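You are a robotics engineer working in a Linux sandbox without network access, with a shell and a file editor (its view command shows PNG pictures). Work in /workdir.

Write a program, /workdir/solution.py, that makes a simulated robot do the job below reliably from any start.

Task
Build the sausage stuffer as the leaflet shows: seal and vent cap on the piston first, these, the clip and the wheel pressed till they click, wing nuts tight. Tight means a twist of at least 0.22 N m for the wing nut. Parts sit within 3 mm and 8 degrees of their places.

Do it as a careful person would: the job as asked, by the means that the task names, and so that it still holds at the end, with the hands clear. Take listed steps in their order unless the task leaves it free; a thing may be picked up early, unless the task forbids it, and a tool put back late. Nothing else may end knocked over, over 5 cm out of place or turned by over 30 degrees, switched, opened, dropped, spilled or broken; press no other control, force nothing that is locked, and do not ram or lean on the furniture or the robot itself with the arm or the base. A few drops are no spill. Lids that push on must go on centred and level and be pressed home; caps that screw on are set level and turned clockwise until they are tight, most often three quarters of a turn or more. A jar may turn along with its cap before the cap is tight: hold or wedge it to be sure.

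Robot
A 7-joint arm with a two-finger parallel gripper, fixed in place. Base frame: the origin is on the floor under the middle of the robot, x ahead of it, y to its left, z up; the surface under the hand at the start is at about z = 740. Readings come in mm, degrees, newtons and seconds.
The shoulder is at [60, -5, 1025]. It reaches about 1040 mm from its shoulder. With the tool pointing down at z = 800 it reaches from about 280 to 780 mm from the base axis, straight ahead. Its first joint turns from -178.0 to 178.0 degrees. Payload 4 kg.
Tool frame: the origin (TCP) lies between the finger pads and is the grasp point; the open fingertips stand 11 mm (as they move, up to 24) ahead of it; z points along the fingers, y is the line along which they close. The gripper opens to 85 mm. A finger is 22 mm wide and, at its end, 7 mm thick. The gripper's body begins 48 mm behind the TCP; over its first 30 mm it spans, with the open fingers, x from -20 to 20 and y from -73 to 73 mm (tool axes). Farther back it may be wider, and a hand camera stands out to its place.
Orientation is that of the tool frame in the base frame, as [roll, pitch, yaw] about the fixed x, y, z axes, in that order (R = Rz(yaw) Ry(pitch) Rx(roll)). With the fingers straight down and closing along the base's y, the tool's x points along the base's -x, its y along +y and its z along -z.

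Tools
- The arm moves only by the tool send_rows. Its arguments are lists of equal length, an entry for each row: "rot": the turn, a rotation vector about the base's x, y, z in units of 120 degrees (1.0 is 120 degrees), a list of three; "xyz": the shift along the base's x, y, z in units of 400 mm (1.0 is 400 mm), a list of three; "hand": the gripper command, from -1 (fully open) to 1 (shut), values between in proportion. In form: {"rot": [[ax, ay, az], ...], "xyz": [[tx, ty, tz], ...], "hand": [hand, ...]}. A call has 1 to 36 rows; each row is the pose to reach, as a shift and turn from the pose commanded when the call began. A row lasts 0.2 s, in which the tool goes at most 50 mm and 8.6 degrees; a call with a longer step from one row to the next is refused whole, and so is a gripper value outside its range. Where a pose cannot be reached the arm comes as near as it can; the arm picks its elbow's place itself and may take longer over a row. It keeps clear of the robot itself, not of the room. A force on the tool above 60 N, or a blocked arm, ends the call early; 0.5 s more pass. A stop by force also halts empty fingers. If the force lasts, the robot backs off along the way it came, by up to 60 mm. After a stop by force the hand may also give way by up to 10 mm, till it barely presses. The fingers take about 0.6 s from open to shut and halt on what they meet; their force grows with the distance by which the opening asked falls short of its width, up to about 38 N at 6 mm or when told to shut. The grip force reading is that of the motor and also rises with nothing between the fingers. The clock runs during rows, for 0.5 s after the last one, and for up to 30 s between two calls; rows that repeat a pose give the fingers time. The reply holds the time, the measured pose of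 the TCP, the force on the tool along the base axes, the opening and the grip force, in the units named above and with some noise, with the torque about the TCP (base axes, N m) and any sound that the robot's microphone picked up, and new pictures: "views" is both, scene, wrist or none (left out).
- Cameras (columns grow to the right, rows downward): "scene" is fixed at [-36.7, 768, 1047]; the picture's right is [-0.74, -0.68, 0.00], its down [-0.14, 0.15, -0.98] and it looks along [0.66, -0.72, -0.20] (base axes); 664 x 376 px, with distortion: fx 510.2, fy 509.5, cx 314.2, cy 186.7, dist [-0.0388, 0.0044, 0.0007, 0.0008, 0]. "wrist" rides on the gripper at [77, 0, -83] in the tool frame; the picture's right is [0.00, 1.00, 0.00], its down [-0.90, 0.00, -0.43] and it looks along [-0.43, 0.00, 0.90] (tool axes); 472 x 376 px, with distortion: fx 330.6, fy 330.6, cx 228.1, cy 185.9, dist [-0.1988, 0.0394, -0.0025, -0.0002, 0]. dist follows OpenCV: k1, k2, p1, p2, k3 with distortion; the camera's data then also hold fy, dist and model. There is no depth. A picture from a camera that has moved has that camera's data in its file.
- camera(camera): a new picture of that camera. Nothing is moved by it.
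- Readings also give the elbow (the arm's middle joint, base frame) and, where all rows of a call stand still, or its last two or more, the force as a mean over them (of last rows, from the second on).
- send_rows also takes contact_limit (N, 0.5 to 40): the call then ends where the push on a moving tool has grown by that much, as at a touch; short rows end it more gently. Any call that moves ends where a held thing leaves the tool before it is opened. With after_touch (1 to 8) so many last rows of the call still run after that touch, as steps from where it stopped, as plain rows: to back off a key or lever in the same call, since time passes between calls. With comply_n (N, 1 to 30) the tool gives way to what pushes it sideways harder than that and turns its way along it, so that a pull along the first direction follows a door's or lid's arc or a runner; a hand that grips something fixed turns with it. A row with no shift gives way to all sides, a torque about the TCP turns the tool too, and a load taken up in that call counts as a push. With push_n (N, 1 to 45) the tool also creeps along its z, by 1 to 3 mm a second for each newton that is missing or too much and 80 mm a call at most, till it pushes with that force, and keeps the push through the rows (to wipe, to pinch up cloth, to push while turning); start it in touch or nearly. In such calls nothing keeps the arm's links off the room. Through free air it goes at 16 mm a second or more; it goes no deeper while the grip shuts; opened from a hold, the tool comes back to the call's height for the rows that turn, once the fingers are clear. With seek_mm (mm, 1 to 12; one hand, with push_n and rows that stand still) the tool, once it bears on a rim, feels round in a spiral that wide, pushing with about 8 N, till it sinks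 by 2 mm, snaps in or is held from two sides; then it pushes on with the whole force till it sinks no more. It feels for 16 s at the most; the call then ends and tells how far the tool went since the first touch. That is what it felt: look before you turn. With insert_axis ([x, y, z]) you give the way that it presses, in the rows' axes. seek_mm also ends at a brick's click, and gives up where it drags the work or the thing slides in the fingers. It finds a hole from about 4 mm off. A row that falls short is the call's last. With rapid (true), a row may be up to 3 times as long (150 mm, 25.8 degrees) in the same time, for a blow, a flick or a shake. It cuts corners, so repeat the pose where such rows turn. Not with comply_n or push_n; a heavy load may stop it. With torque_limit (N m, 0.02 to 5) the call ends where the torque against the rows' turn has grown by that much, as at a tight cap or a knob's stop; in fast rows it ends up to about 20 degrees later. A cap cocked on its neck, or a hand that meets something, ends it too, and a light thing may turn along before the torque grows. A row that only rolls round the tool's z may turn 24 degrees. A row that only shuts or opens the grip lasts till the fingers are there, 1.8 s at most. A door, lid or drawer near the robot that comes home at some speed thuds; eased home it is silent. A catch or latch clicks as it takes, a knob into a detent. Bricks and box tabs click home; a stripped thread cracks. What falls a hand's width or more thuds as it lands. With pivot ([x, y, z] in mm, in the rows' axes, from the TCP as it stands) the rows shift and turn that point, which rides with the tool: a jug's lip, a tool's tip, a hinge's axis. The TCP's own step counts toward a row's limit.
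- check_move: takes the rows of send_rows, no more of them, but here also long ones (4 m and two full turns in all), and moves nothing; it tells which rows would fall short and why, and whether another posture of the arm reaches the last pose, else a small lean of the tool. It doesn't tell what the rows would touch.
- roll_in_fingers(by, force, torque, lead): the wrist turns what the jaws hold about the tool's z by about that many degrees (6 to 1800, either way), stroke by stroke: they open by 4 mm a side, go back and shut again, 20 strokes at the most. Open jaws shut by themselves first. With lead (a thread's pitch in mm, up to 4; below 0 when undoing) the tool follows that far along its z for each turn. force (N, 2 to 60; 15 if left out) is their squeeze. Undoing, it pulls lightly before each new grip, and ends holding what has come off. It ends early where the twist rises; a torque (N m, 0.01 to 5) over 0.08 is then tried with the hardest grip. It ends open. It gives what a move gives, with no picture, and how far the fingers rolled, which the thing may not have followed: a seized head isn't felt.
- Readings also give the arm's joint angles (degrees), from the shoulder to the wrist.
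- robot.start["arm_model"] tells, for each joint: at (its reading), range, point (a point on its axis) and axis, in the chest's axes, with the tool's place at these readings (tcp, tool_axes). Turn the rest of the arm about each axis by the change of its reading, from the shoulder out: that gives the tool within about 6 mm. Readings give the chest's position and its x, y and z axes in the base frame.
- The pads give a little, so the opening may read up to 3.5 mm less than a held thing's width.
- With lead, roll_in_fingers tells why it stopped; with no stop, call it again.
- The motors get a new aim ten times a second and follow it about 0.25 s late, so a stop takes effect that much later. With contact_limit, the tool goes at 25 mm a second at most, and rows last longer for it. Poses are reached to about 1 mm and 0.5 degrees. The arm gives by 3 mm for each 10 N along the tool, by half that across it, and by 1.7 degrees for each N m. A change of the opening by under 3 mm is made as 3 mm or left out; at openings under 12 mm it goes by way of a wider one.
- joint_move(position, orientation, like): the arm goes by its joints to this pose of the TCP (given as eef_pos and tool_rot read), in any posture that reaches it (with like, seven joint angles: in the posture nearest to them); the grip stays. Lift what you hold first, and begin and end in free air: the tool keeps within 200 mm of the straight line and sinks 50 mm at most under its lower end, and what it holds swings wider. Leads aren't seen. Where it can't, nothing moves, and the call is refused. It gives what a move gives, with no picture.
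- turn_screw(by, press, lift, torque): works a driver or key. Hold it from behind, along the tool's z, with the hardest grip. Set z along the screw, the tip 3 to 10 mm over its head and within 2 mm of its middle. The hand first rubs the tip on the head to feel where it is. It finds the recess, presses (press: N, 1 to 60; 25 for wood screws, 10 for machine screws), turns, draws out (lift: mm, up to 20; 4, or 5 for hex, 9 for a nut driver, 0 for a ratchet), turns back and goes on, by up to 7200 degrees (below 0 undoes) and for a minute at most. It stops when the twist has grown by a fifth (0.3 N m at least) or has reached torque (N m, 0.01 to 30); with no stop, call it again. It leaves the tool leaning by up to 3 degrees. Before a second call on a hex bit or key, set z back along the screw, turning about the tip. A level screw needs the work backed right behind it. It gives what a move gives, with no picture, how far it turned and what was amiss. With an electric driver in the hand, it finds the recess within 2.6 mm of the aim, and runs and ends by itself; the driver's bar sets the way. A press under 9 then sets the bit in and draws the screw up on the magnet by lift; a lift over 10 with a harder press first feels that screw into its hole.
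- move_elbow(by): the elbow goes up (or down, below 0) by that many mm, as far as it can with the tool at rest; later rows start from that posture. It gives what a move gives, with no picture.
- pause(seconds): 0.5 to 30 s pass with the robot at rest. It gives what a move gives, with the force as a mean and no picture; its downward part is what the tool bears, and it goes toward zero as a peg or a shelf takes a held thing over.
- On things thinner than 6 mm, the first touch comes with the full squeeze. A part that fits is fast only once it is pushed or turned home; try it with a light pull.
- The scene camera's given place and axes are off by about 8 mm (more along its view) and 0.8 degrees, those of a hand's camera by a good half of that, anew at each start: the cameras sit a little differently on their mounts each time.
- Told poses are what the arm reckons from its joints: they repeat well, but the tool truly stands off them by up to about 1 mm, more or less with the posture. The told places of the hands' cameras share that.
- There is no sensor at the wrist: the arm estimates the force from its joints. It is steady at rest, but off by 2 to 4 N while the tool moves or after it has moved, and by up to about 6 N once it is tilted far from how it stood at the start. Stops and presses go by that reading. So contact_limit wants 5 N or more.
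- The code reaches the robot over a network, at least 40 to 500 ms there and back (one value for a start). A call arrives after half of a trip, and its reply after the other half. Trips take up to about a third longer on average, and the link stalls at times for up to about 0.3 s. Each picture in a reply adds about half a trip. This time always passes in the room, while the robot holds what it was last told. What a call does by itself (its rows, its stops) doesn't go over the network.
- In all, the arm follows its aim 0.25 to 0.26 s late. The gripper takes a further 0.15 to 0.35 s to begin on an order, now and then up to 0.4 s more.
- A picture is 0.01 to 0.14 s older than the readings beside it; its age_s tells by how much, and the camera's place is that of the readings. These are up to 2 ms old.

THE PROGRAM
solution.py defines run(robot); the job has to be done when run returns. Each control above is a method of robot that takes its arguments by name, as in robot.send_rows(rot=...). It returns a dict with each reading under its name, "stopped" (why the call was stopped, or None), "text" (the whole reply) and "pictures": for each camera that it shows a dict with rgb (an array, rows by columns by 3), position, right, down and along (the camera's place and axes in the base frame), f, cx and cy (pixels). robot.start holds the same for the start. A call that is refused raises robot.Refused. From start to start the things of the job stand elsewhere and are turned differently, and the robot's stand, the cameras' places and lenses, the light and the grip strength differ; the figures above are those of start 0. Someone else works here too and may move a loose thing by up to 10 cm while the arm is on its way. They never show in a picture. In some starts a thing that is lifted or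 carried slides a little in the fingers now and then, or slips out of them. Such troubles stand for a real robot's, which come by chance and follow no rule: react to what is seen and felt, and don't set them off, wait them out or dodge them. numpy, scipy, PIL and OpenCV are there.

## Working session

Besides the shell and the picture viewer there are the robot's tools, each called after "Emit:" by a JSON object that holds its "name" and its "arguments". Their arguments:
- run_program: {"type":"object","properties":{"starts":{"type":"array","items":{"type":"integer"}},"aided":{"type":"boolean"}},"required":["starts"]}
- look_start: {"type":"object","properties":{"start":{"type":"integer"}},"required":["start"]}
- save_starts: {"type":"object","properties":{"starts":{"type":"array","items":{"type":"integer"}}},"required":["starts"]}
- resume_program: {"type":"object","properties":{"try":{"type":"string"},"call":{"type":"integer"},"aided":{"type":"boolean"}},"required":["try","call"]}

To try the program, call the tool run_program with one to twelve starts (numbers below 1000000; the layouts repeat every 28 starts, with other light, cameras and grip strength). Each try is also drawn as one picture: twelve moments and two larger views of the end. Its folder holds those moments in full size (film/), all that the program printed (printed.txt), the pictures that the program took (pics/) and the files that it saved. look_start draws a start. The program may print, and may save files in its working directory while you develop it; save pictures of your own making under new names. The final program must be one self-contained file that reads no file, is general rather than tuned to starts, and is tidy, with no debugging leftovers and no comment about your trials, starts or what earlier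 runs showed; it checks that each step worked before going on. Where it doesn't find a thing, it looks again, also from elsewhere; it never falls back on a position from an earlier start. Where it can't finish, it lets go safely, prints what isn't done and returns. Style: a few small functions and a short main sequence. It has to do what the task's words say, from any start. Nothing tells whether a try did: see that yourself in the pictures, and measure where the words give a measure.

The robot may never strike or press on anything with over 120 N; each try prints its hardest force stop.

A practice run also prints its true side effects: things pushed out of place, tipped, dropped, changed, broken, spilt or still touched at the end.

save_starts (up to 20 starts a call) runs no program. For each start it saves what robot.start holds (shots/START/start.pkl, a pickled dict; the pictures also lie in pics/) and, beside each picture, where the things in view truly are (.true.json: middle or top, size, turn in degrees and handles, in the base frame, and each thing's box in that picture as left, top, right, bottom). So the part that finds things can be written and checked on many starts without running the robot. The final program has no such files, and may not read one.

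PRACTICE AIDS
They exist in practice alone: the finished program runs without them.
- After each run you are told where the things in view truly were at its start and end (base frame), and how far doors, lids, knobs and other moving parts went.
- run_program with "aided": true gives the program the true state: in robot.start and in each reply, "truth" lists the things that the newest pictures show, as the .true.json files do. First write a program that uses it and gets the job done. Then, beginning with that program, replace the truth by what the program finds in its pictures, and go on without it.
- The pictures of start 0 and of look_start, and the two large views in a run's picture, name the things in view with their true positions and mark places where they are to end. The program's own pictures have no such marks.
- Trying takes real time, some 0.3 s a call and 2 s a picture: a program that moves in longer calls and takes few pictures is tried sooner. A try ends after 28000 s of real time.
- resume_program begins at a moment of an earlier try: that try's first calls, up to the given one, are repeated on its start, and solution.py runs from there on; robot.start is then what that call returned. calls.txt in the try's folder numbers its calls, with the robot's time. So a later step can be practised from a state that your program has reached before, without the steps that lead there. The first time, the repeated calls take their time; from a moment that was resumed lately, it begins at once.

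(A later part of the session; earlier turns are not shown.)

```bash
cd /workdir/runs && grep -n "=====" 025_start2/log.txt; awk '/===== fit the vent cap/{f=1} f' 025_start2/log.txt | cut -c1-190 | head -120
```

```text
1:   0      0 ===== find the parts cpu 0
24:  48     97 ===== fit the seal cpu 20
58: 109    193 ===== fit the vent cap cpu 22
212: 537    978 ===== get clear cpu 89
 109    193 ===== fit the vent cap cpu 22
 109    193 mount vent cap 0
 109    193  fit vent cap
 109    193   fetch vent cap
 109    193    find piston
 115    204     locate piston 0.53+0.66 0.40 0.30 [664.2 -60.1 740.0 | 0.0 0.0 -8.1] est-true (0.2 0.9 0.0) yaw -8/-69 tilt 0
 127    224     align piston d (-0.2 -0.1 0.0 0.0 0.0 2.3) m 0.69 [664.0 -60.1 740.0 | 0.0 0.0 -5.7] est-true (-0.0 0.9 0.0) yaw -6/-69 tilt 0
 127    224     align piston d (-0.0 0.0 0.0 0.0 0.0 -0.5) m 0.70 [663.9 -60.1 740.0 | 0.0 0.0 -66.3] est-true (-0.1 0.9 0.0) yaw -66/-69 tilt 0
 127    224    find vent cap
 133    238     locate vent cap 0.80+0.67 0.80+0.46 0.80+0.33 0.80+0.42 0.80+0.36 0.80+0.62 0.80+0.63 0.80+0.46 0.80+0.34 0.80+0.44 0.80+0.38 0.80+0.65 0.12 0.12 [351.0 61.1 746.3 | 94.3 -90
 142    260     align vent cap d (-0.4 0.0 0.0 0.0 0.0 4.4) m 0.54 [350.6 61.2 746.3 | 98.8 -90.0 0.0] est-true (-0.1 1.3 0.3) yaw 99/95 tilt 88
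 142    260     hollow 1.34 [350.6 61.2 746.3 | 98.8 -90.0 0.0]
 142    260     hollow 0.51 [353.1 45.4 746.3 | -81.2 -90.0 0.0]
 142    260    shelve piston 
 142    260     pick piston grip(12)
 142    260      take piston grip(12)
 147    275       align piston d (0.2 0.1 0.0 0.0 0.0 0.0) m 0.76 [664.1 -60.0 740.0 | 0.0 0.0 -66.3] est-true (0.1 1.0 0.0) yaw -66/-69 tilt 0
 150    280     set_down [406.0 412.0 740.0 | 0.0 0.0 -75.0]
 154    290      lower 17
 155    293       . [404.6 410.3 890.0 | -179.8 -15.1 15.0] F (0.6 0.1 -2.2) Tz 0.00 gap 12.0  stopped in row 10: the force on the tool changed b
 156    294      release
 158    296    find piston
 163    304     locate piston 0.53+0.62 0.27 0.16 [407.0 411.9 740.0 | 0.0 0.0 4.9] est-true (-0.0 0.9 0.0) yaw 5/-77 tilt 0
 175    326     align piston d (-0.1 0.0 0.0 0.0 0.0 0.0) m 0.66 [406.9 411.9 740.0 | 0.0 0.0 4.9] est-true (-0.1 0.9 0.0) yaw 5/-77 tilt 0
 175    326     align piston d (-0.0 -0.0 0.0 0.0 0.0 -0.4) m 0.67 [406.9 411.9 740.0 | 0.0 0.0 -76.5] est-true (-0.1 0.9 0.0) yaw -76/-77 tilt 0
 175    326    find vent cap
 181    340     locate vent cap 0.83+0.67 0.83+0.44 0.83+0.34 0.83+0.45 0.83+0.31 0.83+0.58 0.83+0.64 0.83+0.40 0.83+0.34 0.83+0.46 0.83+0.33 0.83+0.66 0.12 0.12 [351.3 61.1 746.3 | 94.3 -90
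 190    362     align vent cap d (-0.0 0.1 0.0 0.0 0.0 0.7) m 0.54 [351.3 61.1 746.3 | 95.1 -90.0 0.0] est-true (0.0 1.2 0.3) yaw 95/95 tilt 88
 190    362     hollow 1.16 [351.3 61.1 746.3 | 95.1 -90.0 0.0]
 190    362     hollow 0.44 [352.7 45.2 746.3 | -84.9 -90.0 0.0]
 190    362    shelve vent cap 
 190    362     pick vent cap grip(13)
 190    362      take vent cap grip(13)
 196    379       align vent cap d (-0.1 0.5 0.0 -0.0 -0.0 -0.2) m 0.55 [351.2 61.7 746.3 | 94.9 -90.0 0.0] est-true (-0.1 1.7 0.3) yaw 95/95 tilt 88
 201    387     set_down [586.0 -10.9 746.3 | -60.0 -90.0 0.0]
 204    399      lower 17
 205    401       . [582.6 -4.1 766.0 | -179.8 -0.1 -60.2] F (-0.3 0.3 -1.2) Tz -0.05 gap 12.7  stopped in row 10: the force on the tool changed b
 206    402      release
 208    405    find piston
 214    415     locate piston 0.53+0.64 0.27 0.18 [406.7 411.7 740.0 | 0.0 0.0 0.4] est-true (-0.3 0.7 0.0) yaw 0/-77 tilt 0
 226    437     align piston d (0.2 -0.0 0.0 0.0 0.0 4.6) m 0.65 [406.9 411.7 740.0 | 0.0 0.0 5.0] est-true (-0.1 0.7 0.0) yaw 5/-77 tilt 0
 226    437     align piston d (-0.0 -0.0 0.0 0.0 0.0 0.8) m 0.67 [406.9 411.7 740.0 | 0.0 0.0 -78.2] est-true (-0.1 0.7 0.0) yaw -78/-77 tilt 0
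 226    437    find vent cap
 232    450     locate vent cap 0.73+0.70 0.73+0.43 0.73+0.34 0.73+0.38 0.73+0.33 0.73+0.39 0.73+0.71 0.73+0.43 0.73+0.39 0.73+0.46 0.73+0.36 0.73+0.42 0.12 0.12 [587.3 -9.6 746.3 | -59.9 -9
 244    473     align vent cap d (-0.1 -0.2 0.0 0.0 0.0 -0.5) m 0.64 [587.1 -9.8 746.3 | -60.4 -90.0 0.0] est-true (0.2 1.2 0.3) yaw -60/30 tilt 90
 244    473     hollow 1.55 [587.1 -9.8 746.3 | -60.4 -90.0 0.0]
 244    473     hollow 0.13 [579.2 4.1 746.3 | 119.6 -90.0 0.0]
 244    473    pick vent cap grip(13)
 244    473     take vent cap grip(13)
 251    488      align vent cap d (-1.5 1.0 0.0 -0.0 -0.0 -0.1) m 0.56 [585.6 -8.7 746.3 | -60.5 -90.0 0.0] est-true (-1.3 2.2 0.3) yaw -60/30 tilt 90
 256    496   insert vent cap [19.4 0.0 20.0 | 0.0 0.0 -30.0]
 260    503    REFUSED joint_move it found no way there; nothing moved {'position': [404.5991728340886, 373.5815682547498, 969.2309710815969], 'orientation': [180.0, -47.999999999999986, 71.
 262    507    . [403.7 374.1 803.9 | 179.7 -48.1 72.1] F (0.0 1.2 -2.0) Tz -0.14 gap 3.6  stopped in row 6: the held thing left the tool; th
 262    507    TROUBLE it slipped out of the fingers
 262    507 recover
 263    508 mount vent cap 1
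 263    508  find piston
 268    517   locate piston 0.46+0.63 0.20 0.20 [406.8 411.8 740.0 | 0.0 0.0 1.1] est-true (-0.2 0.8 0.0) yaw 1/-77 tilt 0
 280    539   align piston d (0.1 0.0 0.0 0.0 0.0 2.8) m 0.64 [406.9 411.8 740.0 | 0.0 0.0 4.0] est-true (-0.1 0.8 0.0) yaw 4/-77 tilt 0
 280    539   align piston d (-0.0 0.0 0.0 0.0 0.0 0.4) m 0.65 [406.9 411.8 740.0 | 0.0 0.0 40.3] est-true (-0.1 0.8 0.0) yaw 40/-77 tilt 0
 280    539  fit vent cap
 280    539   fetch vent cap
 280    539    find piston
 286    552     locate piston 0.27 0.19 0.16 NOT FOUND
 290    556     locate piston 0.49+0.70 0.25 0.17 [406.2 412.3 740.0 | 0.0 0.0 3.5] est-true (-0.8 1.3 0.0) yaw 4/-77 tilt 0
 301    576     align piston d (0.6 -0.4 0.0 0.0 0.0 0.8) m 0.67 [406.9 411.9 740.0 | 0.0 0.0 4.4] est-true (-0.1 0.9 0.0) yaw 4/-77 tilt 0
 301    576     align piston d (-0.0 -0.0 0.0 0.0 0.0 0.1) m 0.67 [406.8 411.9 740.0 | 0.0 0.0 -82.5] est-true (-0.2 0.9 0.0) yaw -83/-77 tilt 0
 301    576    find vent cap
 307    589     locate vent cap 0.12 0.12 0.12 NOT FOUND
 311    593     locate vent cap 0.12 0.12 0.12 NOT FOUND
 311    593     sweep 2.532
 339    625     locate barrel 0.82+0.52 0.82+0.48 0.82+0.45 0.82+0.47 0.82+0.48 0.53+0.37 0.53+0.38 0.53+0.34 0.44+0.38 [622.7 477.5 740.0 | 0.0 0.0 -167.3] 
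 339    625     locate piston 0.47+0.72 0.37 0.37 [406.7 412.4 740.0 | 0.0 0.0 4.3] 
 339    625     locate crosshead 0.81+0.82 0.81+0.82 0.60+0.44 0.60+0.44 0.58+0.44 0.58+0.43 [477.3 76.6 740.0 | 0.0 0.0 -19.8] 
 339    625     locate wheel 0.89+0.72 0.40 0.33 [550.0 -93.7 740.0 | 0.0 0.0 2.9] 
 339    625     locate nozzle 0.76+0.84 0.76+0.37 0.50+0.31 0.49+0.32 [462.5 316.4 755.7 | 8.0 0.0 -60.4] 
 339    625     locate clip 0.86+0.69 0.86+0.68 0.48+0.29 0.42+0.21 [343.9 501.4 740.0 | 0.0 0.0 170.1] 
 339    625     locate vent cap 0.27 0.26 0.14 NOT FOUND
 339    625     locate wing nut0 0.78+0.71 0.78+0.74 0.73+0.69 0.73+0.61 0.73+0.53 0.73+0.68 0.73+0.61 0.73+0.54 0.53+0.37 0.53+0.36 [395.1 -56.7 740.0 | 0.0 0.0 -103.2] 
 339    625     locate wing nut1 0.73+0.69 0.73+0.61 0.73+0.53 0.73+0.68 0.73+0.61 0.73+0.54 0.53+0.37 0.53+0.36 0.45+0.35 [340.4 222.5 740.0 | 0.0 0.0 45.9] 
 339    625     TROUBLE the vent cap is nowhere to be seen
 339    625 recover
 339    625 mount vent cap 2
 339    625  find piston
 343    644   locate piston 0.50+0.63 0.22 0.19 [406.6 411.9 740.0 | 0.0 0.0 7.2] est-true (-0.4 0.9 0.0) yaw 7/-77 tilt 0
 355    666   align piston d (0.2 0.1 0.0 0.0 0.0 3.3) m 0.65 [406.8 411.9 740.0 | 0.0 0.0 10.5] est-true (-0.2 0.9 0.0) yaw 10/-77 tilt 0
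 355    666   align piston d (0.0 -0.0 0.0 0.0 0.0 0.5) m 0.65 [406.8 411.9 740.0 | 0.0 0.0 -67.0] est-true (-0.2 0.9 0.0) yaw -67/-77 tilt 0
 355    666  fit vent cap
 355    666   fetch vent cap
 355    666    find piston
 361    679     locate piston 0.43+0.63 0.18 0.16 [407.1 411.9 740.0 | 0.0 0.0 6.5] est-true (0.1 0.9 0.0) yaw 6/-77 tilt 0
 373    701     align piston d (-0.1 0.0 0.0 0.0 0.0 -0.0) m 0.64 [407.0 411.9 740.0 | 0.0 0.0 6.5] est-true (-0.0 0.9 0.0) yaw 6/-77 tilt 0
 373    701     align piston d (0.0 0.0 0.0 0.0 0.0 -0.5) m 0.65 [407.0 411.9 740.0 | 0.0 0.0 -87.0] est-true (0.0 0.9 0.0) yaw -87/-77 tilt 0
 373    701    find vent cap
 373    701     sweep 3.665
 404    741     locate barrel 0.77+0.51 0.77+0.47 0.77+0.46 0.77+0.47 0.77+0.45 0.77+0.45 0.77+0.46 0.77+0.45 0.77+0.46 0.77+0.46 0.77+0.46 0.77+0.48 0.52+0.36 0.44+0.35 [622.9 477.5 740.0 |
 404    741     locate piston 0.47+0.72 0.38 0.37 [406.8 412.3 740.0 | 0.0 0.0 -0.0] 
 404    741     locate crosshead 0.82+0.80 0.82+0.80 0.62+0.44 0.62+0.43 0.59+0.43 0.59+0.43 [477.2 76.6 740.0 | 0.0 0.0 160.2] 
 404    741     locate wheel 0.89+0.72 0.40 0.32 [550.1 -93.8 740.0 | 0.0 0.0 0.8] 
 404    741     locate nozzle 0.75+0.84 0.75+0.35 0.49+0.33 0.46+0.35 [462.5 316.4 755.7 | 8.0 0.0 -60.3] 
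 404    741     locate clip 0.85+0.67 0.85+0.67 0.47+0.30 0.42+0.37 [343.9 501.1 740.0 | 0.0 0.0 -9.9] 
 404    741     locate vent cap 0.26 0.26 0.14 NOT FOUND
 404    741     locate wing nut0 0.76+0.71 0.76+0.70 0.74+0.73 0.74+0.72 0.54+0.36 0.54+0.34 [340.6 222.5 740.0 | 0.0 0.0 46.2] 
 404    741     locate wing nut1 0.76+0.71 0.76+0.70 0.54+0.36 0.54+0.34 0.49+0.20 [394.8 -56.7 740.0 | 0.0 0.0 76.3] 
 404    741     TROUBLE the vent cap is nowhere to be seen
 404    741 recover
 404    741 mount vent cap 3
 404    741  find piston
 408    760   locate piston 0.29 0.19 0.17 NOT FOUND
 412    764   locate piston 0.51+0.70 0.22 0.17 [406.1 412.3 740.0 | 0.0 0.0 1.9] est-true (-0.9 1.3 0.0) yaw 2/-77 tilt 0
 423    785   align piston d (0.8 -0.4 0.0 0.0 0.0 3.9) m 0.66 [406.9 411.9 740.0 | 0.0 0.0 5.8] est-true (-0.1 0.9 0.0) yaw 6/-77 tilt 0
 423    785   align piston d (0.0 0.0 0.0 0.0 0.0 -0.4) m 0.66 [406.9 411.9 740.0 | 0.0 0.0 -84.6] est-true (-0.1 0.9 0.0) yaw -85/-77 tilt 0
 423    785  fit vent cap
 423    785   fetch vent cap
 423    785    find piston
 429    798     locate piston 0.49+0.62 0.21 0.18 [406.9 411.9 740.0 | 0.0 0.0 0.4] est-true (-0.1 0.9 0.0) yaw 0/-77 tilt 0
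 441    821     align piston d (0.1 -0.1 0.0 0.0 0.0 2.8) m 0.63 [407.0 411.9 740.0 | 0.0 0.0 3.2] est-true (-0.0 0.9 0.0) yaw 3/-77 tilt 0
 441    821     align piston d (-0.0 0.0 0.0 0.0 0.0 0.4) m 0.64 [407.0 411.9 740.0 | 0.0 0.0 39.6] est-true (-0.0 0.9 0.0) yaw 40/-77 tilt 0
 441    821    find vent cap
 441    821     sweep -4.189
```

```bash
cd /workdir/runs && awk '/===== fit the nozzle/{f=1} f' 025_start13/log.txt | cut -c1-190 | head -90
```

```text
 404    802 ===== fit the nozzle cpu 36
 404    802 mount nozzle 0
 404    802  fit nozzle
 404    802   fetch nozzle
 404    802    find nozzle
 409    813     locate nozzle 0.56+0.80 0.44+0.17 0.32 [607.8 467.2 755.7 | 8.0 0.0 -85.0] est-true (0.2 -0.7 -0.0) yaw -85/-85 tilt 8
 409    813    pick nozzle grip(18)
 409    813     take nozzle grip(18)
 414    823      align nozzle d (0.0 -0.1 0.0 0.0 0.0 -0.0) m 0.86 [607.8 467.1 755.7 | 8.0 0.0 -85.0] est-true (0.2 -0.8 -0.0) yaw -85/-85 tilt 8
 417    829   insert nozzle [0.0 -53.3 31.5 | 0.0 0.0 0.0]
 422    836    align nozzle d (0.4 -0.1 0.4 0.0 -0.6 -0.2) m 0.60 [563.3 293.5 817.8 | 0.6 -0.3 -80.8] est-true (-0.3 -0.9 -0.6) yaw -81/-81 tilt 0
 422    836    align stand d (0.3 0.1 0.0 0.0 0.0 -0.4) m 0.32 [615.7 301.8 740.0 | 0.0 0.0 -81.1] est-true (-3.5 -2.6 1.6) yaw -81/-84 tilt 0
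 423    838    lower 51
 424    841     . [530.9 288.8 824.1 | -179.9 -16.6 8.8] F (1.0 -0.3 1.7) Tz -0.01 gap 18.0  stopped in row 10: the force on the tool changed b
 424    841    bear 8 (2.1 1.1 1.8)
 425    842     . [530.4 288.4 821.1 | -179.9 -16.8 8.8] F (0.0 0.2 5.4) Tz 0.10 gap 18.0  
 426    843     . [529.3 288.2 818.5 | -179.9 -16.8 8.9] F (0.7 -0.2 5.2) Tz 0.11 gap 17.7  
 427    845     . [528.8 288.3 815.9 | -179.8 -16.8 8.9] F (0.4 0.2 4.8) Tz 0.25 gap 17.7  
 428    846     . [528.9 288.1 812.8 | -179.8 -16.9 8.9] F (1.5 0.7 4.6) Tz 0.29 gap 17.7  
 429    848     . [528.6 287.7 809.6 | -179.9 -16.8 9.0] F (2.3 0.7 4.7) Tz 0.31 gap 17.7  
 430    849     . [529.1 287.3 806.3 | -179.9 -16.8 8.9] F (2.1 -0.1 5.6) Tz 0.29 gap 17.7  
 431    850     . [529.0 287.4 804.0 | -179.9 -16.8 8.9] F (2.5 -0.1 6.1) Tz 0.29 gap 17.7  
 432    852     . [529.2 287.3 802.9 | -179.9 -16.8 8.9] F (2.0 -0.1 7.2) Tz 0.25 gap 17.7  
 433    853     . [529.2 287.2 802.9 | -179.8 -16.9 8.9] F (1.3 0.1 10.3) Tz 0.25 gap 17.7  
 437    856    align nozzle d (6.5 1.1 -0.2 -0.0 0.2 0.1) m 0.18 [569.4 295.0 818.2 | -0.0 -0.0 -80.8] est-true (-0.2 -0.4 12.2) yaw -81/-89 tilt 54
 437    856    TROUBLE the nozzle has shifted in the fingers
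 437    856 recover
 437    856  set_down [607.8 467.1 755.7 | 8.0 0.0 -85.0]
 440    863   lower 17
 441    866    . [572.3 463.2 770.0 | -179.7 -24.2 5.0] F (2.8 -0.4 3.0) Tz 0.27 gap 17.1  stopped in row 10: the force on the tool changed b
 442    867   release
 445    872 mount nozzle 1
 445    872  find stand
 449    879   locate stand 0.61+0.23 0.61+0.36 0.38 0.37 [615.0 301.2 740.0 | 0.0 0.0 -80.4] est-true (-4.2 -3.4 1.6) yaw -80/-84 tilt 0
 449    879  fit nozzle
 449    879   fetch nozzle
 449    879    find nozzle
 453    885     locate nozzle 0.63+0.80 0.63+0.41 0.45+0.20 0.32 [610.1 464.1 755.7 | 8.0 0.0 -85.1] est-true (0.5 -0.8 -0.0) yaw -85/-85 tilt 8
 453    885    pick nozzle grip(18)
 453    885     take nozzle grip(18)
 458    894      align nozzle d (0.1 -0.1 0.0 0.0 -0.0 0.0) m 0.87 [610.2 464.0 755.7 | 8.0 0.0 -85.1] est-true (0.6 -0.9 -0.0) yaw -85/-85 tilt 8
 461    901   insert nozzle [0.0 -53.3 31.5 | 0.0 0.0 0.0]
 466    908    align nozzle d (0.4 -0.1 0.2 -0.0 -0.7 -0.1) m 0.63 [563.5 292.5 818.3 | 0.8 -0.3 -80.3] est-true (-0.0 -1.3 -0.2) yaw -80/-80 tilt 1
 466    908    align stand d (0.4 0.4 0.0 0.0 0.0 -0.3) m 0.31 [615.4 301.6 740.0 | 0.0 0.0 -80.7] est-true (-3.8 -2.9 1.6) yaw -81/-84 tilt 0
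 469    912    lower 51
 470    915     . [530.1 287.8 824.6 | -179.8 -16.3 9.6] F (0.8 0.6 2.6) Tz -0.01 gap 17.7  stopped in row 9: the force on the tool changed by
 470    915    bear 8 (2.0 -0.1 1.6)
 471    916     . [530.2 288.2 823.4 | -179.9 -16.6 9.6] F (-0.8 -0.1 7.2) Tz -0.02 gap 17.7  
 472    918     . [529.5 288.1 821.7 | -179.8 -16.6 9.6] F (0.0 0.1 7.0) Tz 0.02 gap 17.7  
 473    919     . [529.1 288.0 820.4 | -179.8 -16.7 9.6] F (-0.1 0.2 7.8) Tz 0.09 gap 17.7  
 474    920     . [529.0 288.1 819.3 | -179.7 -16.6 9.7] F (0.6 0.4 6.8) Tz 0.13 gap 17.7  
 475    922     . [528.2 288.4 816.1 | -179.8 -16.5 9.6] F (1.1 0.2 6.6) Tz 0.04 gap 17.7  
 476    923     . [528.2 288.4 813.5 | -179.8 -16.4 9.7] F (1.5 0.4 6.0) Tz 0.13 gap 17.7  
 477    924     . [528.0 288.3 811.9 | -179.8 -16.4 9.7] F (2.5 0.6 6.0) Tz 0.13 gap 17.7  
 478    926     . [528.0 288.3 808.9 | -179.8 -16.4 9.7] F (2.2 1.1 6.1) Tz 0.11 gap 17.7  
 479    927     . [528.2 288.8 807.9 | -179.8 -16.5 9.7] F (2.4 0.9 6.5) Tz 0.11 gap 17.7  
 480    929     . [528.2 288.7 805.5 | -179.8 -16.5 9.7] F (2.6 0.8 6.3) Tz 0.14 gap 17.7  
 481    930     . [528.2 288.7 804.8 | -179.8 -16.5 9.7] F (1.5 0.6 8.4) Tz 0.16 gap 17.7  
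 484    932    align nozzle d (8.6 1.4 0.4 0.1 -0.6 -0.1) m 0.24 [572.1 294.9 818.7 | 0.7 0.1 -80.6] est-true (1.5 -0.6 13.3) yaw -81/-85 tilt 54
 484    932    align stand d (3.7 1.2 0.0 0.0 0.0 -0.1) m 0.32 [619.1 302.8 740.0 | 0.0 0.0 -80.8] est-true (-0.1 -1.7 1.6) yaw -81/-84 tilt 0
 487    936    lower 51
 488    941     . [526.1 288.2 805.1 | -180.0 -15.8 9.4] F (0.2 -0.3 2.8) Tz 0.03 gap 17.7  stopped in row 19: the force on the tool changed b
 488    941    bear 8 (0.9 0.4 2.0)
 489    942     . [526.5 288.3 804.8 | -179.9 -16.1 9.4] F (-1.1 -0.5 7.9) Tz 0.02 gap 17.7  
 490    944     . [526.7 288.5 804.6 | 180.0 -16.3 9.3] F (-0.4 -1.2 9.4) Tz 0.02 gap 17.7  
 494    947    align nozzle d (0.1 0.0 -0.8 -0.3 1.7 0.1) m 0.20 [566.4 294.6 817.2 | -1.8 0.0 -80.8] est-true (1.8 -0.9 14.3) yaw -81/-86 tilt 53
 494    947    TROUBLE the nozzle has shifted in the fingers
 494    947 recover
 494    947  set_down [610.2 464.0 755.7 | 8.0 0.0 -85.1]
 497    955   lower 17
 498    957    . [566.7 460.2 771.2 | -179.6 -23.7 5.2] F (0.7 -1.3 5.2) Tz 0.19 gap 17.1  stopped in row 9: the force on the tool changed by
 499    958   release
 502    964 mount nozzle 2
 502    964  find stand
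 506    971   locate stand 0.59+0.20 0.59+0.37 0.38 0.37 [615.2 301.1 740.0 | 0.0 0.0 -80.5] est-true (-3.9 -3.4 1.6) yaw -80/-84 tilt 0
 506    971  fit nozzle
 506    971   fetch nozzle
 506    971    find nozzle
 510    976     locate nozzle 0.57+0.82 0.43+0.20 0.33 [604.7 461.7 755.7 | 8.0 0.0 -83.8] est-true (0.2 -0.9 -0.0) yaw -84/-84 tilt 8
 510    976    pick nozzle grip(18)
 510    976     take nozzle grip(18)
 515    986      align nozzle d (0.1 0.0 0.0 -0.0 0.0 0.0) m 0.87 [604.8 461.8 755.7 | 8.0 0.0 -83.8] est-true (0.3 -0.9 -0.0) yaw -84/-84 tilt 8
 518    992   insert nozzle [0.0 -53.3 31.5 | 0.0 0.0 0.0]
 523    999    align nozzle d (0.3 -0.4 0.4 -0.2 -0.7 -0.4) m 0.61 [563.4 292.0 818.2 | 0.3 -0.1 -81.2] est-true (-0.3 -1.2 0.1) yaw -81/-81 tilt 1
 523    999    align stand d (0.1 0.1 0.0 0.0 0.0 -0.1) m 0.31 [615.3 301.2 740.0 | 0.0 0.0 -80.5] est-true (-3.8 -3.3 1.6) yaw -81/-84 tilt 0
 526   1003    lower 51
 527   1006     . [530.1 288.0 823.6 | -179.8 -16.6 9.6] F (0.5 2.1 1.7) Tz -0.16 gap 18.0  stopped in row 10: the force on the tool changed b
 527   1006    bear 8 (0.3 0.8 2.2)
 528   1007     . [530.0 288.2 820.9 | -179.8 -16.8 9.6] F (0.5 1.8 5.5) Tz -0.04 gap 18.0  
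 529   1008     . [529.9 288.5 818.2 | -179.8 -16.8 9.6] F (0.1 1.7 5.7) Tz -0.01 gap 17.7  
```

```bash
cd /workdir/runs && awk '/===== bring/{f=1} /===== fit the nozzle/{f=0} f' 025_start13/log.txt | cut -c1-200; ls 025_start13/*.jpg | sed -n 1,200p | tr '\n' ' ' | sed 's/025_start13\///g'
```

```text
 297    591 ===== bring the stand within reach cpu 29
 297    591 draw_stand 0
 297    591  clear 
 297    591   find crosshead
 304    606    locate crosshead 0.71+0.85 0.71+0.85 0.54+0.35 0.54+0.34 0.53+0.33 0.53+0.34 [562.6 186.6 740.0 | 0.0 0.0 176.0] est-true (-0.4 -0.4 0.0) yaw 176/176 tilt 0
 304    606   shelve crosshead
 304    606    pick crosshead grip(28)
 304    606     take crosshead grip(28)
 310    620      align crosshead d (0.2 -0.4 0.0 0.0 0.0 0.1) m 0.82 [562.8 186.3 740.0 | 0.0 0.0 176.1] est-true (-0.2 -0.7 0.0) yaw 176/176 tilt 0
 315    629    set_down [790.0 12.0 740.0 | 0.0 0.0 150.0]
 321    645     lower 17
 322    648      . [782.0 17.1 767.3 | 180.0 -45.0 -30.0] F (4.1 1.2 6.5) Tz -0.28 gap 27.5  
 323    649     release
 325    653  take stand grip(44)
 330    662   align stand d (0.2 -0.4 0.0 0.0 0.0 0.0) m 0.65 [685.5 334.1 740.0 | 0.0 0.0 -89.2] est-true (0.2 -1.0 1.6) yaw -89/-89 tilt 0
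 336    675  release
 339    680  find stand
 344    689   locate stand 0.78+0.20 0.78+0.34 0.53+0.15 0.53+0.22 0.53+0.16 0.53+0.21 [615.3 301.5 740.0 | 0.0 0.0 -80.4] est-true (-3.9 -3.0 1.6) yaw -80/-84 tilt 0
 344    689 ===== fit the barrel cpu 33
 344    689 mount barrel 0
 344    689  fit barrel
 344    689   fetch barrel
 344    689    find barrel
 348    696     locate barrel 0.75+0.39 0.75+0.34 0.75+0.32 0.75+0.27 0.75+0.27 0.75+0.27 0.75+0.26 0.75+0.26 0.75+0.30 0.75+0.34 0.75+0.34 0.75+0.35 0.47+0.26 0.38 [470.2 516.1 740.0 | 0.0 0.0 108.8]
 359    717     align barrel d (-0.1 0.1 0.0 0.0 0.0 -0.0) m 0.34 [470.1 516.1 740.0 | 0.0 0.0 108.7] est-true (0.3 -1.1 0.5) yaw 109/113 tilt 0
 359    717     align barrel d (-0.0 0.0 0.0 0.0 0.0 0.5) m 0.35 [470.1 516.2 740.0 | 0.0 0.0 112.2] est-true (0.2 -0.8 0.5) yaw 112/113 tilt 0
 359    717    pick barrel grip(78)
 359    717     take barrel grip(78)
 366    732      align barrel d (0.4 0.3 0.0 0.0 0.0 0.1) m 0.42 [470.5 516.5 740.0 | 0.0 0.0 112.3] est-true (0.5 -0.4 0.5) yaw 112/113 tilt 0
 369    739   insert barrel [0.0 0.0 14.0 | 0.0 0.0 0.0]
 375    755    align barrel d (-0.4 0.2 0.3 0.3 0.1 0.0) m 0.47 [615.1 301.1 804.5 | 0.0 0.2 -80.5] est-true (-0.3 -1.0 1.0) yaw -80/-80 tilt 0
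 375    755    align stand d (0.2 -0.3 0.0 0.0 0.0 -0.2) m 0.27 [615.5 301.2 740.0 | 0.0 0.0 -80.6] est-true (-3.7 -3.3 1.6) yaw -81/-84 tilt 0
 378    759    lower 55
 379    764     . [617.0 300.4 868.8 | 179.9 -15.2 -65.5] F (0.8 1.7 0.7) Tz -0.02 gap 78.0  stopped in row 23: the force on the tool changed b
 379    764    bear 8 (0.5 1.3 -0.3)
 380    766     . [617.0 300.7 868.7 | 179.8 -15.2 -65.4] F (0.7 -0.1 6.0) Tz 0.02 gap 78.0  
 381    767     . [617.0 300.7 868.7 | 179.8 -15.2 -65.4] F (0.7 -0.0 6.4) Tz 0.02 gap 78.0  
 385    771    align barrel d (-0.5 1.7 -2.9 0.5 0.1 -0.0) m 0.38 [615.9 303.0 801.4 | 0.0 0.5 -80.5] est-true (0.6 -1.5 -3.1) yaw -81/-80 tilt 3
 385    771    align stand d (0.2 0.4 0.0 0.0 0.0 -0.1) m 0.24 [615.7 301.7 740.0 | 0.0 0.0 -80.7] est-true (-3.5 -2.8 1.6) yaw -81/-84 tilt 0
 388    775    lower 55
 389    780     . [616.2 300.9 869.1 | 179.9 -15.8 -66.0] F (2.0 -0.1 2.1) Tz -0.12 gap 78.0  stopped in row 23: the force on the tool changed b
 389    780    bear 8 (1.8 -0.4 -0.8)
 390    782     . [616.6 300.8 868.9 | 179.8 -15.7 -65.9] F (2.0 -0.5 6.0) Tz -0.09 gap 78.0  
 394    785    align barrel d (-0.1 -0.2 -0.5 0.1 -0.0 -0.1) m 0.40 [616.4 301.6 804.2 | 0.3 0.1 -80.6] est-true (0.8 -2.4 -2.4) yaw -81/-80 tilt 2
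 394    785    align stand d (-0.2 0.0 0.0 0.0 0.0 -0.0) m 0.24 [615.4 301.7 740.0 | 0.0 0.0 -80.7] est-true (-3.7 -2.8 1.6) yaw -81/-84 tilt 0
 397    789    lower 55
 398    795     . [619.5 301.2 866.3 | -179.6 -16.1 -66.2] F (2.2 -1.3 1.7) Tz -0.12 gap 78.0  stopped in row 26: the force on the tool changed b
 398    795    bear 8 (1.1 -0.4 -0.1)
 399    797     . [619.3 301.2 866.3 | -179.6 -16.1 -66.3] F (3.0 -2.2 4.8) Tz -0.16 gap 78.0  
 400    798     . [619.8 300.8 865.8 | -179.6 -15.9 -66.4] F (2.7 -1.4 6.5) Tz -0.23 gap 78.0  
 400    798   bear 8 (1.1 -0.4 -0.1)
 400    798   bear 1 (1.1 -0.4 -0.1)
 401    799    . [619.5 300.8 865.9 | -179.5 -15.9 -66.4] F (3.1 -0.4 2.0) Tz -0.25 gap 78.0  
 401    799   release
 403    802  confirm barrel [0.0 0.0 14.0 | 0.0 0.0 0.0]
 404    802   align barrel d (0.5 0.3 0.9 0.3 0.1 -0.0) m 0.33 [615.9 302.0 754.9 | -0.1 0.3 -80.7] est-true (-3.4 -3.1 1.4) yaw -81/-86 tilt 0
 404    802   -> 1
v0053_piston.jpg v0066_piston.jpg v0072_seal.jpg v0077_seal.jpg v0087_piston.jpg v0087_seal.jpg v0089_piston.jpg v0089_seal.jpg v0097_seal.jpg v0102_piston.jpg v0118_piston.jpg v0131_piston.jpg v0137_ventcap.jpg v0147_ventcap.jpg v0153_piston.jpg v0170_piston.jpg v0182_piston.jpg v0188_ventcap.jpg v0198_ventcap.jpg v0204_ventcap.jpg v0222_piston.jpg v0234_piston.jpg v0240_ventcap.jpg v0252_ventcap.jpg v0259_ventcap.jpg v0269_piston.jpg v0269_ventcap.jpg v0271_piston.jpg v0271_ventcap.jpg v0281_ventcap.jpg v0289_piston.jpg v0304_crosshead.jpg v0310_crosshead.jpg v0330_stand.jpg v0344_stand.jpg v0348_barrel.jpg v0359_barrel.jpg v0366_barrel.jpg v0375_barrel.jpg v0375_stand.jpg v0385_barrel.jpg v0385_stand.jpg v0394_barrel.jpg v0394_stand.jpg v0404_barrel.jpg v0409_nozzle.jpg v0414_nozzle.jpg v0422_nozzle.jpg v0422_stand.jpg v0437_nozzle.jpg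 v0449_stand.jpg v0453_nozzle.jpg v0458_nozzle.jpg v0466_nozzle.jpg v0466_stand.jpg v0484_nozzle.jpg v0484_stand.jpg v0494_nozzle.jpg v0506_stand.jpg v0510_nozzle.jpg v0515_nozzle.jpg v0523_nozzle.jpg v0523_stand.jpg v0540_nozzle.jpg v0552_stand.jpg v0556_nozzle.jpg v0561_nozzle.jpg v0571_nozzle.jpg v0571_stand.jpg v0586_nozzle.jpg v0586_stand.jpg v0595_nozzle.jpg v0595_stand.jpg v0605_nozzle.jpg v0605_stand.jpg v0613_nozzle.jpg v0613_stand.jpg v0623_nozzle.jpg v0623_stand.jpg v0642_stand.jpg v0646_nozzle.jpg v0651_nozzle.jpg v0661_nozzle.jpg v0661_stand.jpg v0678_nozzle.jpg 
```

```bash
cd /workdir/runs && for s in 0 1 4 11; do echo "--- $s"; grep -E "align stand|locate stand|calibrate" 025_start$s/log.txt | cut -c1-170 | sed 's/  */ /g' | tail -22; done
```

```text
--- 0
 27 37 calibrate [594.2 174.2 740.0 | 0.0 0.0 0.0] (-0.8 13.3 21.6 -0.6 0.5 0.9) m 0.24
 27 37 calibrate [639.1 193.4 740.0 | 0.0 0.0 -88.0] (-1.1 -37.4 1.9 -1.9 0.1 -0.8) m 0.34
 27 37 calibrate [591.0 185.3 740.0 | 0.0 0.0 -178.9] (-3.4 5.9 13.6 -0.2 -2.8 0.6) m 0.24
 27 37 calibrate [611.6 232.6 740.0 | 0.0 0.0 92.0] (-11.8 -2.3 -2.9 2.0 0.3 -1.3) m 0.29
 27 37 calibrate [588.7 248.9 740.0 | 0.0 0.0 0.4] (-20.3 2.2 18.6 0.1 -0.4 -0.5) m 0.20
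 27 37 calibrate [631.2 228.5 740.0 | 0.0 0.0 -87.4] (-3.4 -19.7 3.1 -0.2 -0.2 -1.5) m 0.30
 27 37 calibrate [594.7 227.4 740.0 | 0.0 0.0 -177.6] (-10.5 4.1 12.7 -0.5 -1.6 -0.9) m 0.24
 27 37 calibrate [613.8 194.5 740.0 | 0.0 0.0 -89.1] (1.1 2.7 2.7 -0.4 -0.0 0.3) m 0.75
 49 98 calibrate [615.2 194.5 740.0 | 0.0 0.0 -89.1] (0.3 -1.6 -0.5 -0.0 0.0 0.0) m 0.74
 271 482 locate stand 0.81+0.27 0.81+0.71 0.56+0.17 0.56+0.21 0.56+0.20 0.56+0.24 [615.0 194.2 740.0 | 0.0 0.0 -89.2] est-true (-0.3 0.1 1.6) yaw -89/-89 tilt 0
 303 545 align stand d (0.3 -0.2 0.0 0.0 0.0 -0.1) m 0.52 [615.3 194.1 740.0 | 0.0 0.0 -89.2] est-true (0.0 -0.1 1.6) yaw -89/-89 tilt 0
 335 598 align stand d (0.4 0.4 0.0 0.0 0.0 -0.3) m 0.58 [615.7 194.5 740.0 | 0.0 0.0 -89.6] est-true (0.4 0.4 1.6) yaw -90/-89 tilt 0
 345 609 align stand d (-0.0 -0.0 0.0 0.0 0.0 -0.1) m 0.65 [615.7 194.4 740.0 | 0.0 0.0 -89.7] est-true (0.4 0.4 1.6) yaw -90/-89 tilt 0
 377 662 align stand d (-0.3 0.1 0.0 0.0 0.0 0.1) m 0.54 [615.4 194.5 740.0 | 0.0 0.0 -89.6] est-true (0.1 0.5 1.6) yaw -90/-89 tilt 0
 423 734 align stand d (-0.3 0.4 0.0 0.0 0.0 0.4) m 0.68 [615.1 194.9 740.0 | 0.0 0.0 -89.3] est-true (-0.2 0.8 1.6) yaw -89/-89 tilt 0
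 454 791 align stand d (-0.2 -0.3 0.0 0.0 0.0 -0.1) m 0.65 [614.8 194.6 740.0 | 0.0 0.0 -89.4] est-true (-0.5 0.5 1.6) yaw -89/-89 tilt 0
 483 837 align stand d (0.2 -0.3 0.0 0.0 0.0 0.1) m 0.67 [615.0 194.3 740.0 | 0.0 0.0 -89.2] est-true (-0.3 0.2 1.6) yaw -89/-89 tilt 0
 491 846 align stand d (-0.1 -0.0 0.0 0.0 0.0 0.1) m 0.66 [614.9 194.3 740.0 | 0.0 0.0 -89.1] est-true (-0.4 0.2 1.6) yaw -89/-89 tilt 0
 660 1177 align stand d (-0.6 0.6 0.0 0.0 0.0 -0.9) m 0.64 [614.3 194.9 740.0 | 0.0 0.0 -90.0] est-true (-1.0 0.9 1.6) yaw -90/-90 tilt 0
 816 1468 locate stand 0.35 0.35 0.31 NOT FOUND
 820 1473 locate stand 0.54+0.28 0.54+0.65 0.38 0.37 [612.5 193.6 740.0 | 0.0 0.0 -93.3] est-true (-0.8 1.1 1.6) yaw -93/-93 tilt 0
 865 1544 align stand d (-0.2 -1.5 0.0 0.0 0.0 -0.7) m 0.60 [612.3 192.1 740.0 | 0.0 0.0 -94.1] est-true (0.0 0.8 1.6) yaw -94/-94 tilt 0
--- 1
 28 41 calibrate [683.4 217.2 740.0 | 0.0 0.0 111.4] (-0.8 8.9 -6.9 0.8 -0.5 0.2) m 0.38
 28 41 calibrate [694.8 221.6 740.0 | 0.0 0.0 -68.7] (0.5 5.6 -3.0 -0.1 -0.6 0.2) m 0.70
 28 41 calibrate [697.0 236.5 740.0 | 0.0 0.0 111.0] (-2.5 -8.9 -2.6 1.3 0.1 1.0) m 0.32
 28 41 calibrate [721.8 225.5 740.0 | 0.0 0.0 -69.8] (6.9 -25.8 -0.7 -0.7 0.7 1.5) m 0.39
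 28 41 calibrate [712.3 203.4 740.0 | 0.0 0.0 111.1] (-0.4 -16.3 -2.5 0.8 -0.3 0.4) m 0.31
 28 41 calibrate [713.5 229.8 740.0 | 0.0 0.0 -67.5] (-22.4 -19.6 -2.0 -0.7 0.6 -0.9) m 0.37
 28 41 calibrate [694.8 221.6 740.0 | 0.0 0.0 -68.7] (0.5 5.6 -3.0 -0.1 -0.6 0.2) m 0.70
 51 108 calibrate [696.2 221.0 740.0 | 0.0 0.0 -68.9] (0.7 -0.8 -0.3 0.0 0.0 0.1) m 0.68
 199 385 align stand d (0.0 0.0 0.0 0.0 0.0 0.0) m 0.67 [696.3 221.0 740.0 | 0.0 0.0 -68.9] est-true (-0.4 -0.3 1.6) yaw -69/-69 tilt 0
 212 408 locate stand 0.77+0.27 0.77+0.67 0.54+0.24 0.54+0.26 0.53+0.23 0.53+0.28 [657.5 207.1 740.0 | 0.0 0.0 -69.1] est-true (-0.2 -0.2 1.6) yaw -69/-69 tilt 0
 278 548 align stand d (0.5 -0.2 0.0 0.0 0.0 -0.1) m 0.53 [658.0 206.9 740.0 | 0.0 0.0 -69.2] est-true (0.3 -0.4 1.6) yaw -69/-69 tilt 0
 305 604 align stand d (-0.8 -0.2 0.0 0.0 0.0 0.2) m 0.61 [657.2 206.7 740.0 | 0.0 0.0 -69.0] est-true (-0.5 -0.6 1.6) yaw -69/-69 tilt 0
 334 664 align stand d (0.1 0.2 0.0 0.0 0.0 -0.2) m 0.58 [657.4 206.9 740.0 | 0.0 0.0 -69.2] est-true (-0.3 -0.4 1.6) yaw -69/-69 tilt 0
 381 748 align stand d (-0.4 0.4 0.0 0.0 0.0 0.1) m 0.61 [657.0 207.3 740.0 | 0.0 0.0 -69.1] est-true (-0.7 -0.0 1.6) yaw -69/-69 tilt 0
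 415 816 locate stand 0.45+0.29 0.28 0.25 NOT FOUND
 419 822 locate stand 0.61+0.34 0.61+0.66 0.34 0.34 [657.7 207.6 740.0 | 0.0 0.0 -69.1] est-true (0.0 0.3 1.6) yaw -69/-69 tilt 0
 439 858 align stand d (-0.2 0.1 0.0 0.0 0.0 0.1) m 0.58 [657.5 207.7 740.0 | 0.0 0.0 -69.0] est-true (-0.2 0.4 1.6) yaw -69/-69 tilt 0
 471 916 align stand d (-0.3 -0.1 0.0 0.0 0.0 -0.1) m 0.58 [657.1 207.6 740.0 | 0.0 0.0 -69.0] est-true (-0.5 0.3 1.6) yaw -69/-69 tilt 0
 609 1240 align stand d (-0.1 -1.7 0.0 0.0 0.0 -0.4) m 0.60 [657.1 205.9 740.0 | 0.0 0.0 -69.4] est-true (-0.7 -0.4 1.6) yaw -69/-70 tilt 0
 773 1600 align stand d (-1.2 1.6 0.0 0.0 0.0 0.5) m 0.59 [655.9 207.5 740.0 | 0.0 0.0 -69.0] est-true (-0.8 0.1 1.6) yaw -69/-69 tilt 0
--- 4
 27 34 calibrate [527.4 255.9 740.0 | 0.0 0.0 94.9] (-3.9 13.0 -5.0 1.3 0.2 -0.4) m 0.39
 27 34 calibrate [545.4 256.8 740.0 | 0.0 0.0 -85.2] (-4.5 3.0 -4.3 0.1 0.3 -0.5) m 0.69
 27 34 calibrate [541.9 239.4 740.0 | 0.0 0.0 95.2] (-8.8 4.6 -2.7 2.0 1.7 -0.3) m 0.31
 27 34 calibrate [556.5 214.2 740.0 | 0.0 0.0 -85.1] (11.8 2.3 13.8 -0.1 1.7 1.9) m 0.29
 27 34 calibrate [536.4 262.3 740.0 | 0.0 0.0 94.8] (14.8 -1.6 6.5 -0.0 0.3 1.8) m 0.28
 27 34 calibrate [571.6 263.2 740.0 | 0.0 0.0 -87.0] (17.0 -4.6 7.5 1.5 1.2 1.0) m 0.33
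 27 34 calibrate [545.4 256.8 740.0 | 0.0 0.0 -85.2] (-4.5 3.0 -4.2 0.1 0.3 -0.5) m 0.69
 50 93 calibrate [545.6 257.0 740.0 | 0.0 0.0 -85.1] (-0.2 -0.7 0.3 -0.1 0.0 0.0) m 0.69
 328 580 align stand d (0.3 -0.2 0.0 0.0 0.0 0.1) m 0.57 [545.9 256.8 740.0 | 0.0 0.0 -85.1] est-true (-0.4 -1.0 1.6) yaw -85/-85 tilt 0
 358 628 align stand d (-0.1 -0.5 0.0 0.0 0.0 0.0) m 0.60 [545.7 256.3 740.0 | 0.0 0.0 -85.1] est-true (-0.5 -1.5 1.6) yaw -85/-85 tilt 0
 387 684 align stand d (-0.1 0.2 0.0 0.0 0.0 0.1) m 0.52 [545.6 256.5 740.0 | 0.0 0.0 -85.0] est-true (-0.6 -1.3 1.6) yaw -85/-85 tilt 0
 438 768 align stand d (0.7 0.0 0.0 0.0 0.0 -0.1) m 0.56 [546.4 256.6 740.0 | 0.0 0.0 -85.0] est-true (0.1 -1.2 1.6) yaw -85/-85 tilt 0
 472 844 align stand d (-1.2 1.1 0.0 0.0 0.0 -0.1) m 0.61 [545.2 257.7 740.0 | 0.0 0.0 -85.2] est-true (-1.1 -0.1 1.6) yaw -85/-85 tilt 0
 499 891 align stand d (0.3 -0.7 0.0 0.0 0.0 0.0) m 0.63 [545.5 257.0 740.0 | 0.0 0.0 -85.1] est-true (-0.8 -0.8 1.6) yaw -85/-85 tilt 0
 659 1204 align stand d (-0.3 -0.4 0.0 0.0 0.0 -1.2) m 0.57 [545.2 256.6 740.0 | 0.0 0.0 -86.4] est-true (-1.1 -1.0 1.6) yaw -86/-87 tilt 0
 818 1525 align stand d (-1.4 1.5 0.0 0.0 0.0 -0.4) m 0.61 [543.8 258.1 740.0 | 0.0 0.0 -86.8] est-true (-1.5 -0.4 1.6) yaw -87/-87 tilt 0
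--- 11
 512 935 align stand d (-0.1 0.1 0.0 0.0 0.0 -0.0) m 0.60 [608.8 196.5 740.0 | 0.0 0.0 -107.2] est-true (-1.1 0.2 1.6) yaw -107/-107 tilt 0
 530 964 locate stand 0.34 0.32 0.32 NOT FOUND
 534 972 locate stand 0.55+0.30 0.55+0.68 0.41+0.22 0.40+0.27 [608.5 196.9 740.0 | 0.0 0.0 -107.3] est-true (-1.4 0.6 1.6) yaw -107/-107 tilt 0
 553 1009 align stand d (0.5 -0.3 0.0 0.0 0.0 0.1) m 0.63 [609.0 196.6 740.0 | 0.0 0.0 -107.2] est-true (-0.9 0.3 1.6) yaw -107/-107 tilt 0
 561 1019 align stand d (-0.1 -0.1 0.0 0.0 0.0 -0.0) m 0.62 [608.9 196.4 740.0 | 0.0 0.0 -107.2] est-true (-1.0 0.2 1.6) yaw -107/-107 tilt 0
 569 1028 align stand d (-0.0 0.1 0.0 0.0 0.0 -0.0) m 0.63 [608.9 196.5 740.0 | 0.0 0.0 -107.2] est-true (-1.0 0.3 1.6) yaw -107/-107 tilt 0
 577 1038 align stand d (0.0 0.2 0.0 0.0 0.0 0.0) m 0.62 [608.9 196.7 740.0 | 0.0 0.0 -107.2] est-true (-1.0 0.4 1.6) yaw -107/-107 tilt 0
 585 1048 align stand d (0.2 -0.2 0.0 0.0 0.0 0.0) m 0.60 [609.1 196.5 740.0 | 0.0 0.0 -107.2] est-true (-0.8 0.2 1.6) yaw -107/-107 tilt 0
 592 1056 align stand d (-0.3 0.2 0.0 0.0 0.0 0.0) m 0.61 [608.8 196.7 740.0 | 0.0 0.0 -107.2] est-true (-1.1 0.5 1.6) yaw -107/-107 tilt 0
 609 1095 locate stand 0.34 0.32 0.31 NOT FOUND
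 613 1103 locate stand 0.54+0.30 0.54+0.68 0.41+0.28 0.40+0.23 [608.8 196.4 740.0 | 0.0 0.0 -107.3] est-true (-1.1 0.2 1.6) yaw -107/-107 tilt 0
 630 1138 align stand d (0.2 0.1 0.0 0.0 0.0 0.1) m 0.63 [609.0 196.5 740.0 | 0.0 0.0 -107.3] est-true (-0.9 0.3 1.6) yaw -107/-107 tilt 0
 637 1147 align stand d (-0.0 -0.0 0.0 0.0 0.0 0.0) m 0.61 [608.9 196.5 740.0 | 0.0 0.0 -107.2] est-true (-0.9 0.3 1.6) yaw -107/-107 tilt 0
 645 1156 align stand d (0.0 -0.2 0.0 0.0 0.0 -0.0) m 0.61 [609.0 196.3 740.0 | 0.0 0.0 -107.2] est-true (-0.9 0.0 1.6) yaw -107/-107 tilt 0
 652 1164 align stand d (0.1 0.2 0.0 0.0 0.0 0.0) m 0.60 [609.1 196.5 740.0 | 0.0 0.0 -107.2] est-true (-0.8 0.2 1.6) yaw -107/-107 tilt 0
 660 1174 align stand d (-0.1 -0.0 0.0 0.0 0.0 0.0) m 0.61 [609.0 196.4 740.0 | 0.0 0.0 -107.2] est-true (-0.9 0.2 1.6) yaw -107/-107 tilt 0
 666 1181 align stand d (-0.2 0.1 0.0 0.0 0.0 -0.0) m 0.62 [608.8 196.5 740.0 | 0.0 0.0 -107.2] est-true (-1.1 0.3 1.6) yaw -107/-107 tilt 0
 684 1221 locate stand 0.34 0.33 0.31 NOT FOUND
 688 1229 locate stand 0.54+0.31 0.54+0.68 0.41+0.25 0.41+0.22 [608.4 196.7 740.0 | 0.0 0.0 -107.4] est-true (-1.5 0.4 1.6) yaw -107/-107 tilt 0
 705 1264 align stand d (0.8 -0.1 0.0 0.0 0.0 0.1) m 0.62 [609.2 196.5 740.0 | 0.0 0.0 -107.2] est-true (-0.7 0.3 1.6) yaw -107/-107 tilt 0
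 849 1584 align stand d (-0.1 -0.7 0.0 0.0 0.0 -0.4) m 0.63 [609.1 195.8 740.0 | 0.0 0.0 -107.7] est-true (-0.7 -0.4 1.6) yaw -108/-108 tilt 0
1000 1906 align stand d (-0.0 0.9 0.0 0.0 0.0 -0.2) m 0.63 [609.1 196.7 740.0 | 0.0 0.0 -107.9] est-true (-0.7 0.6 1.6) yaw -108/-108 tilt 0
```

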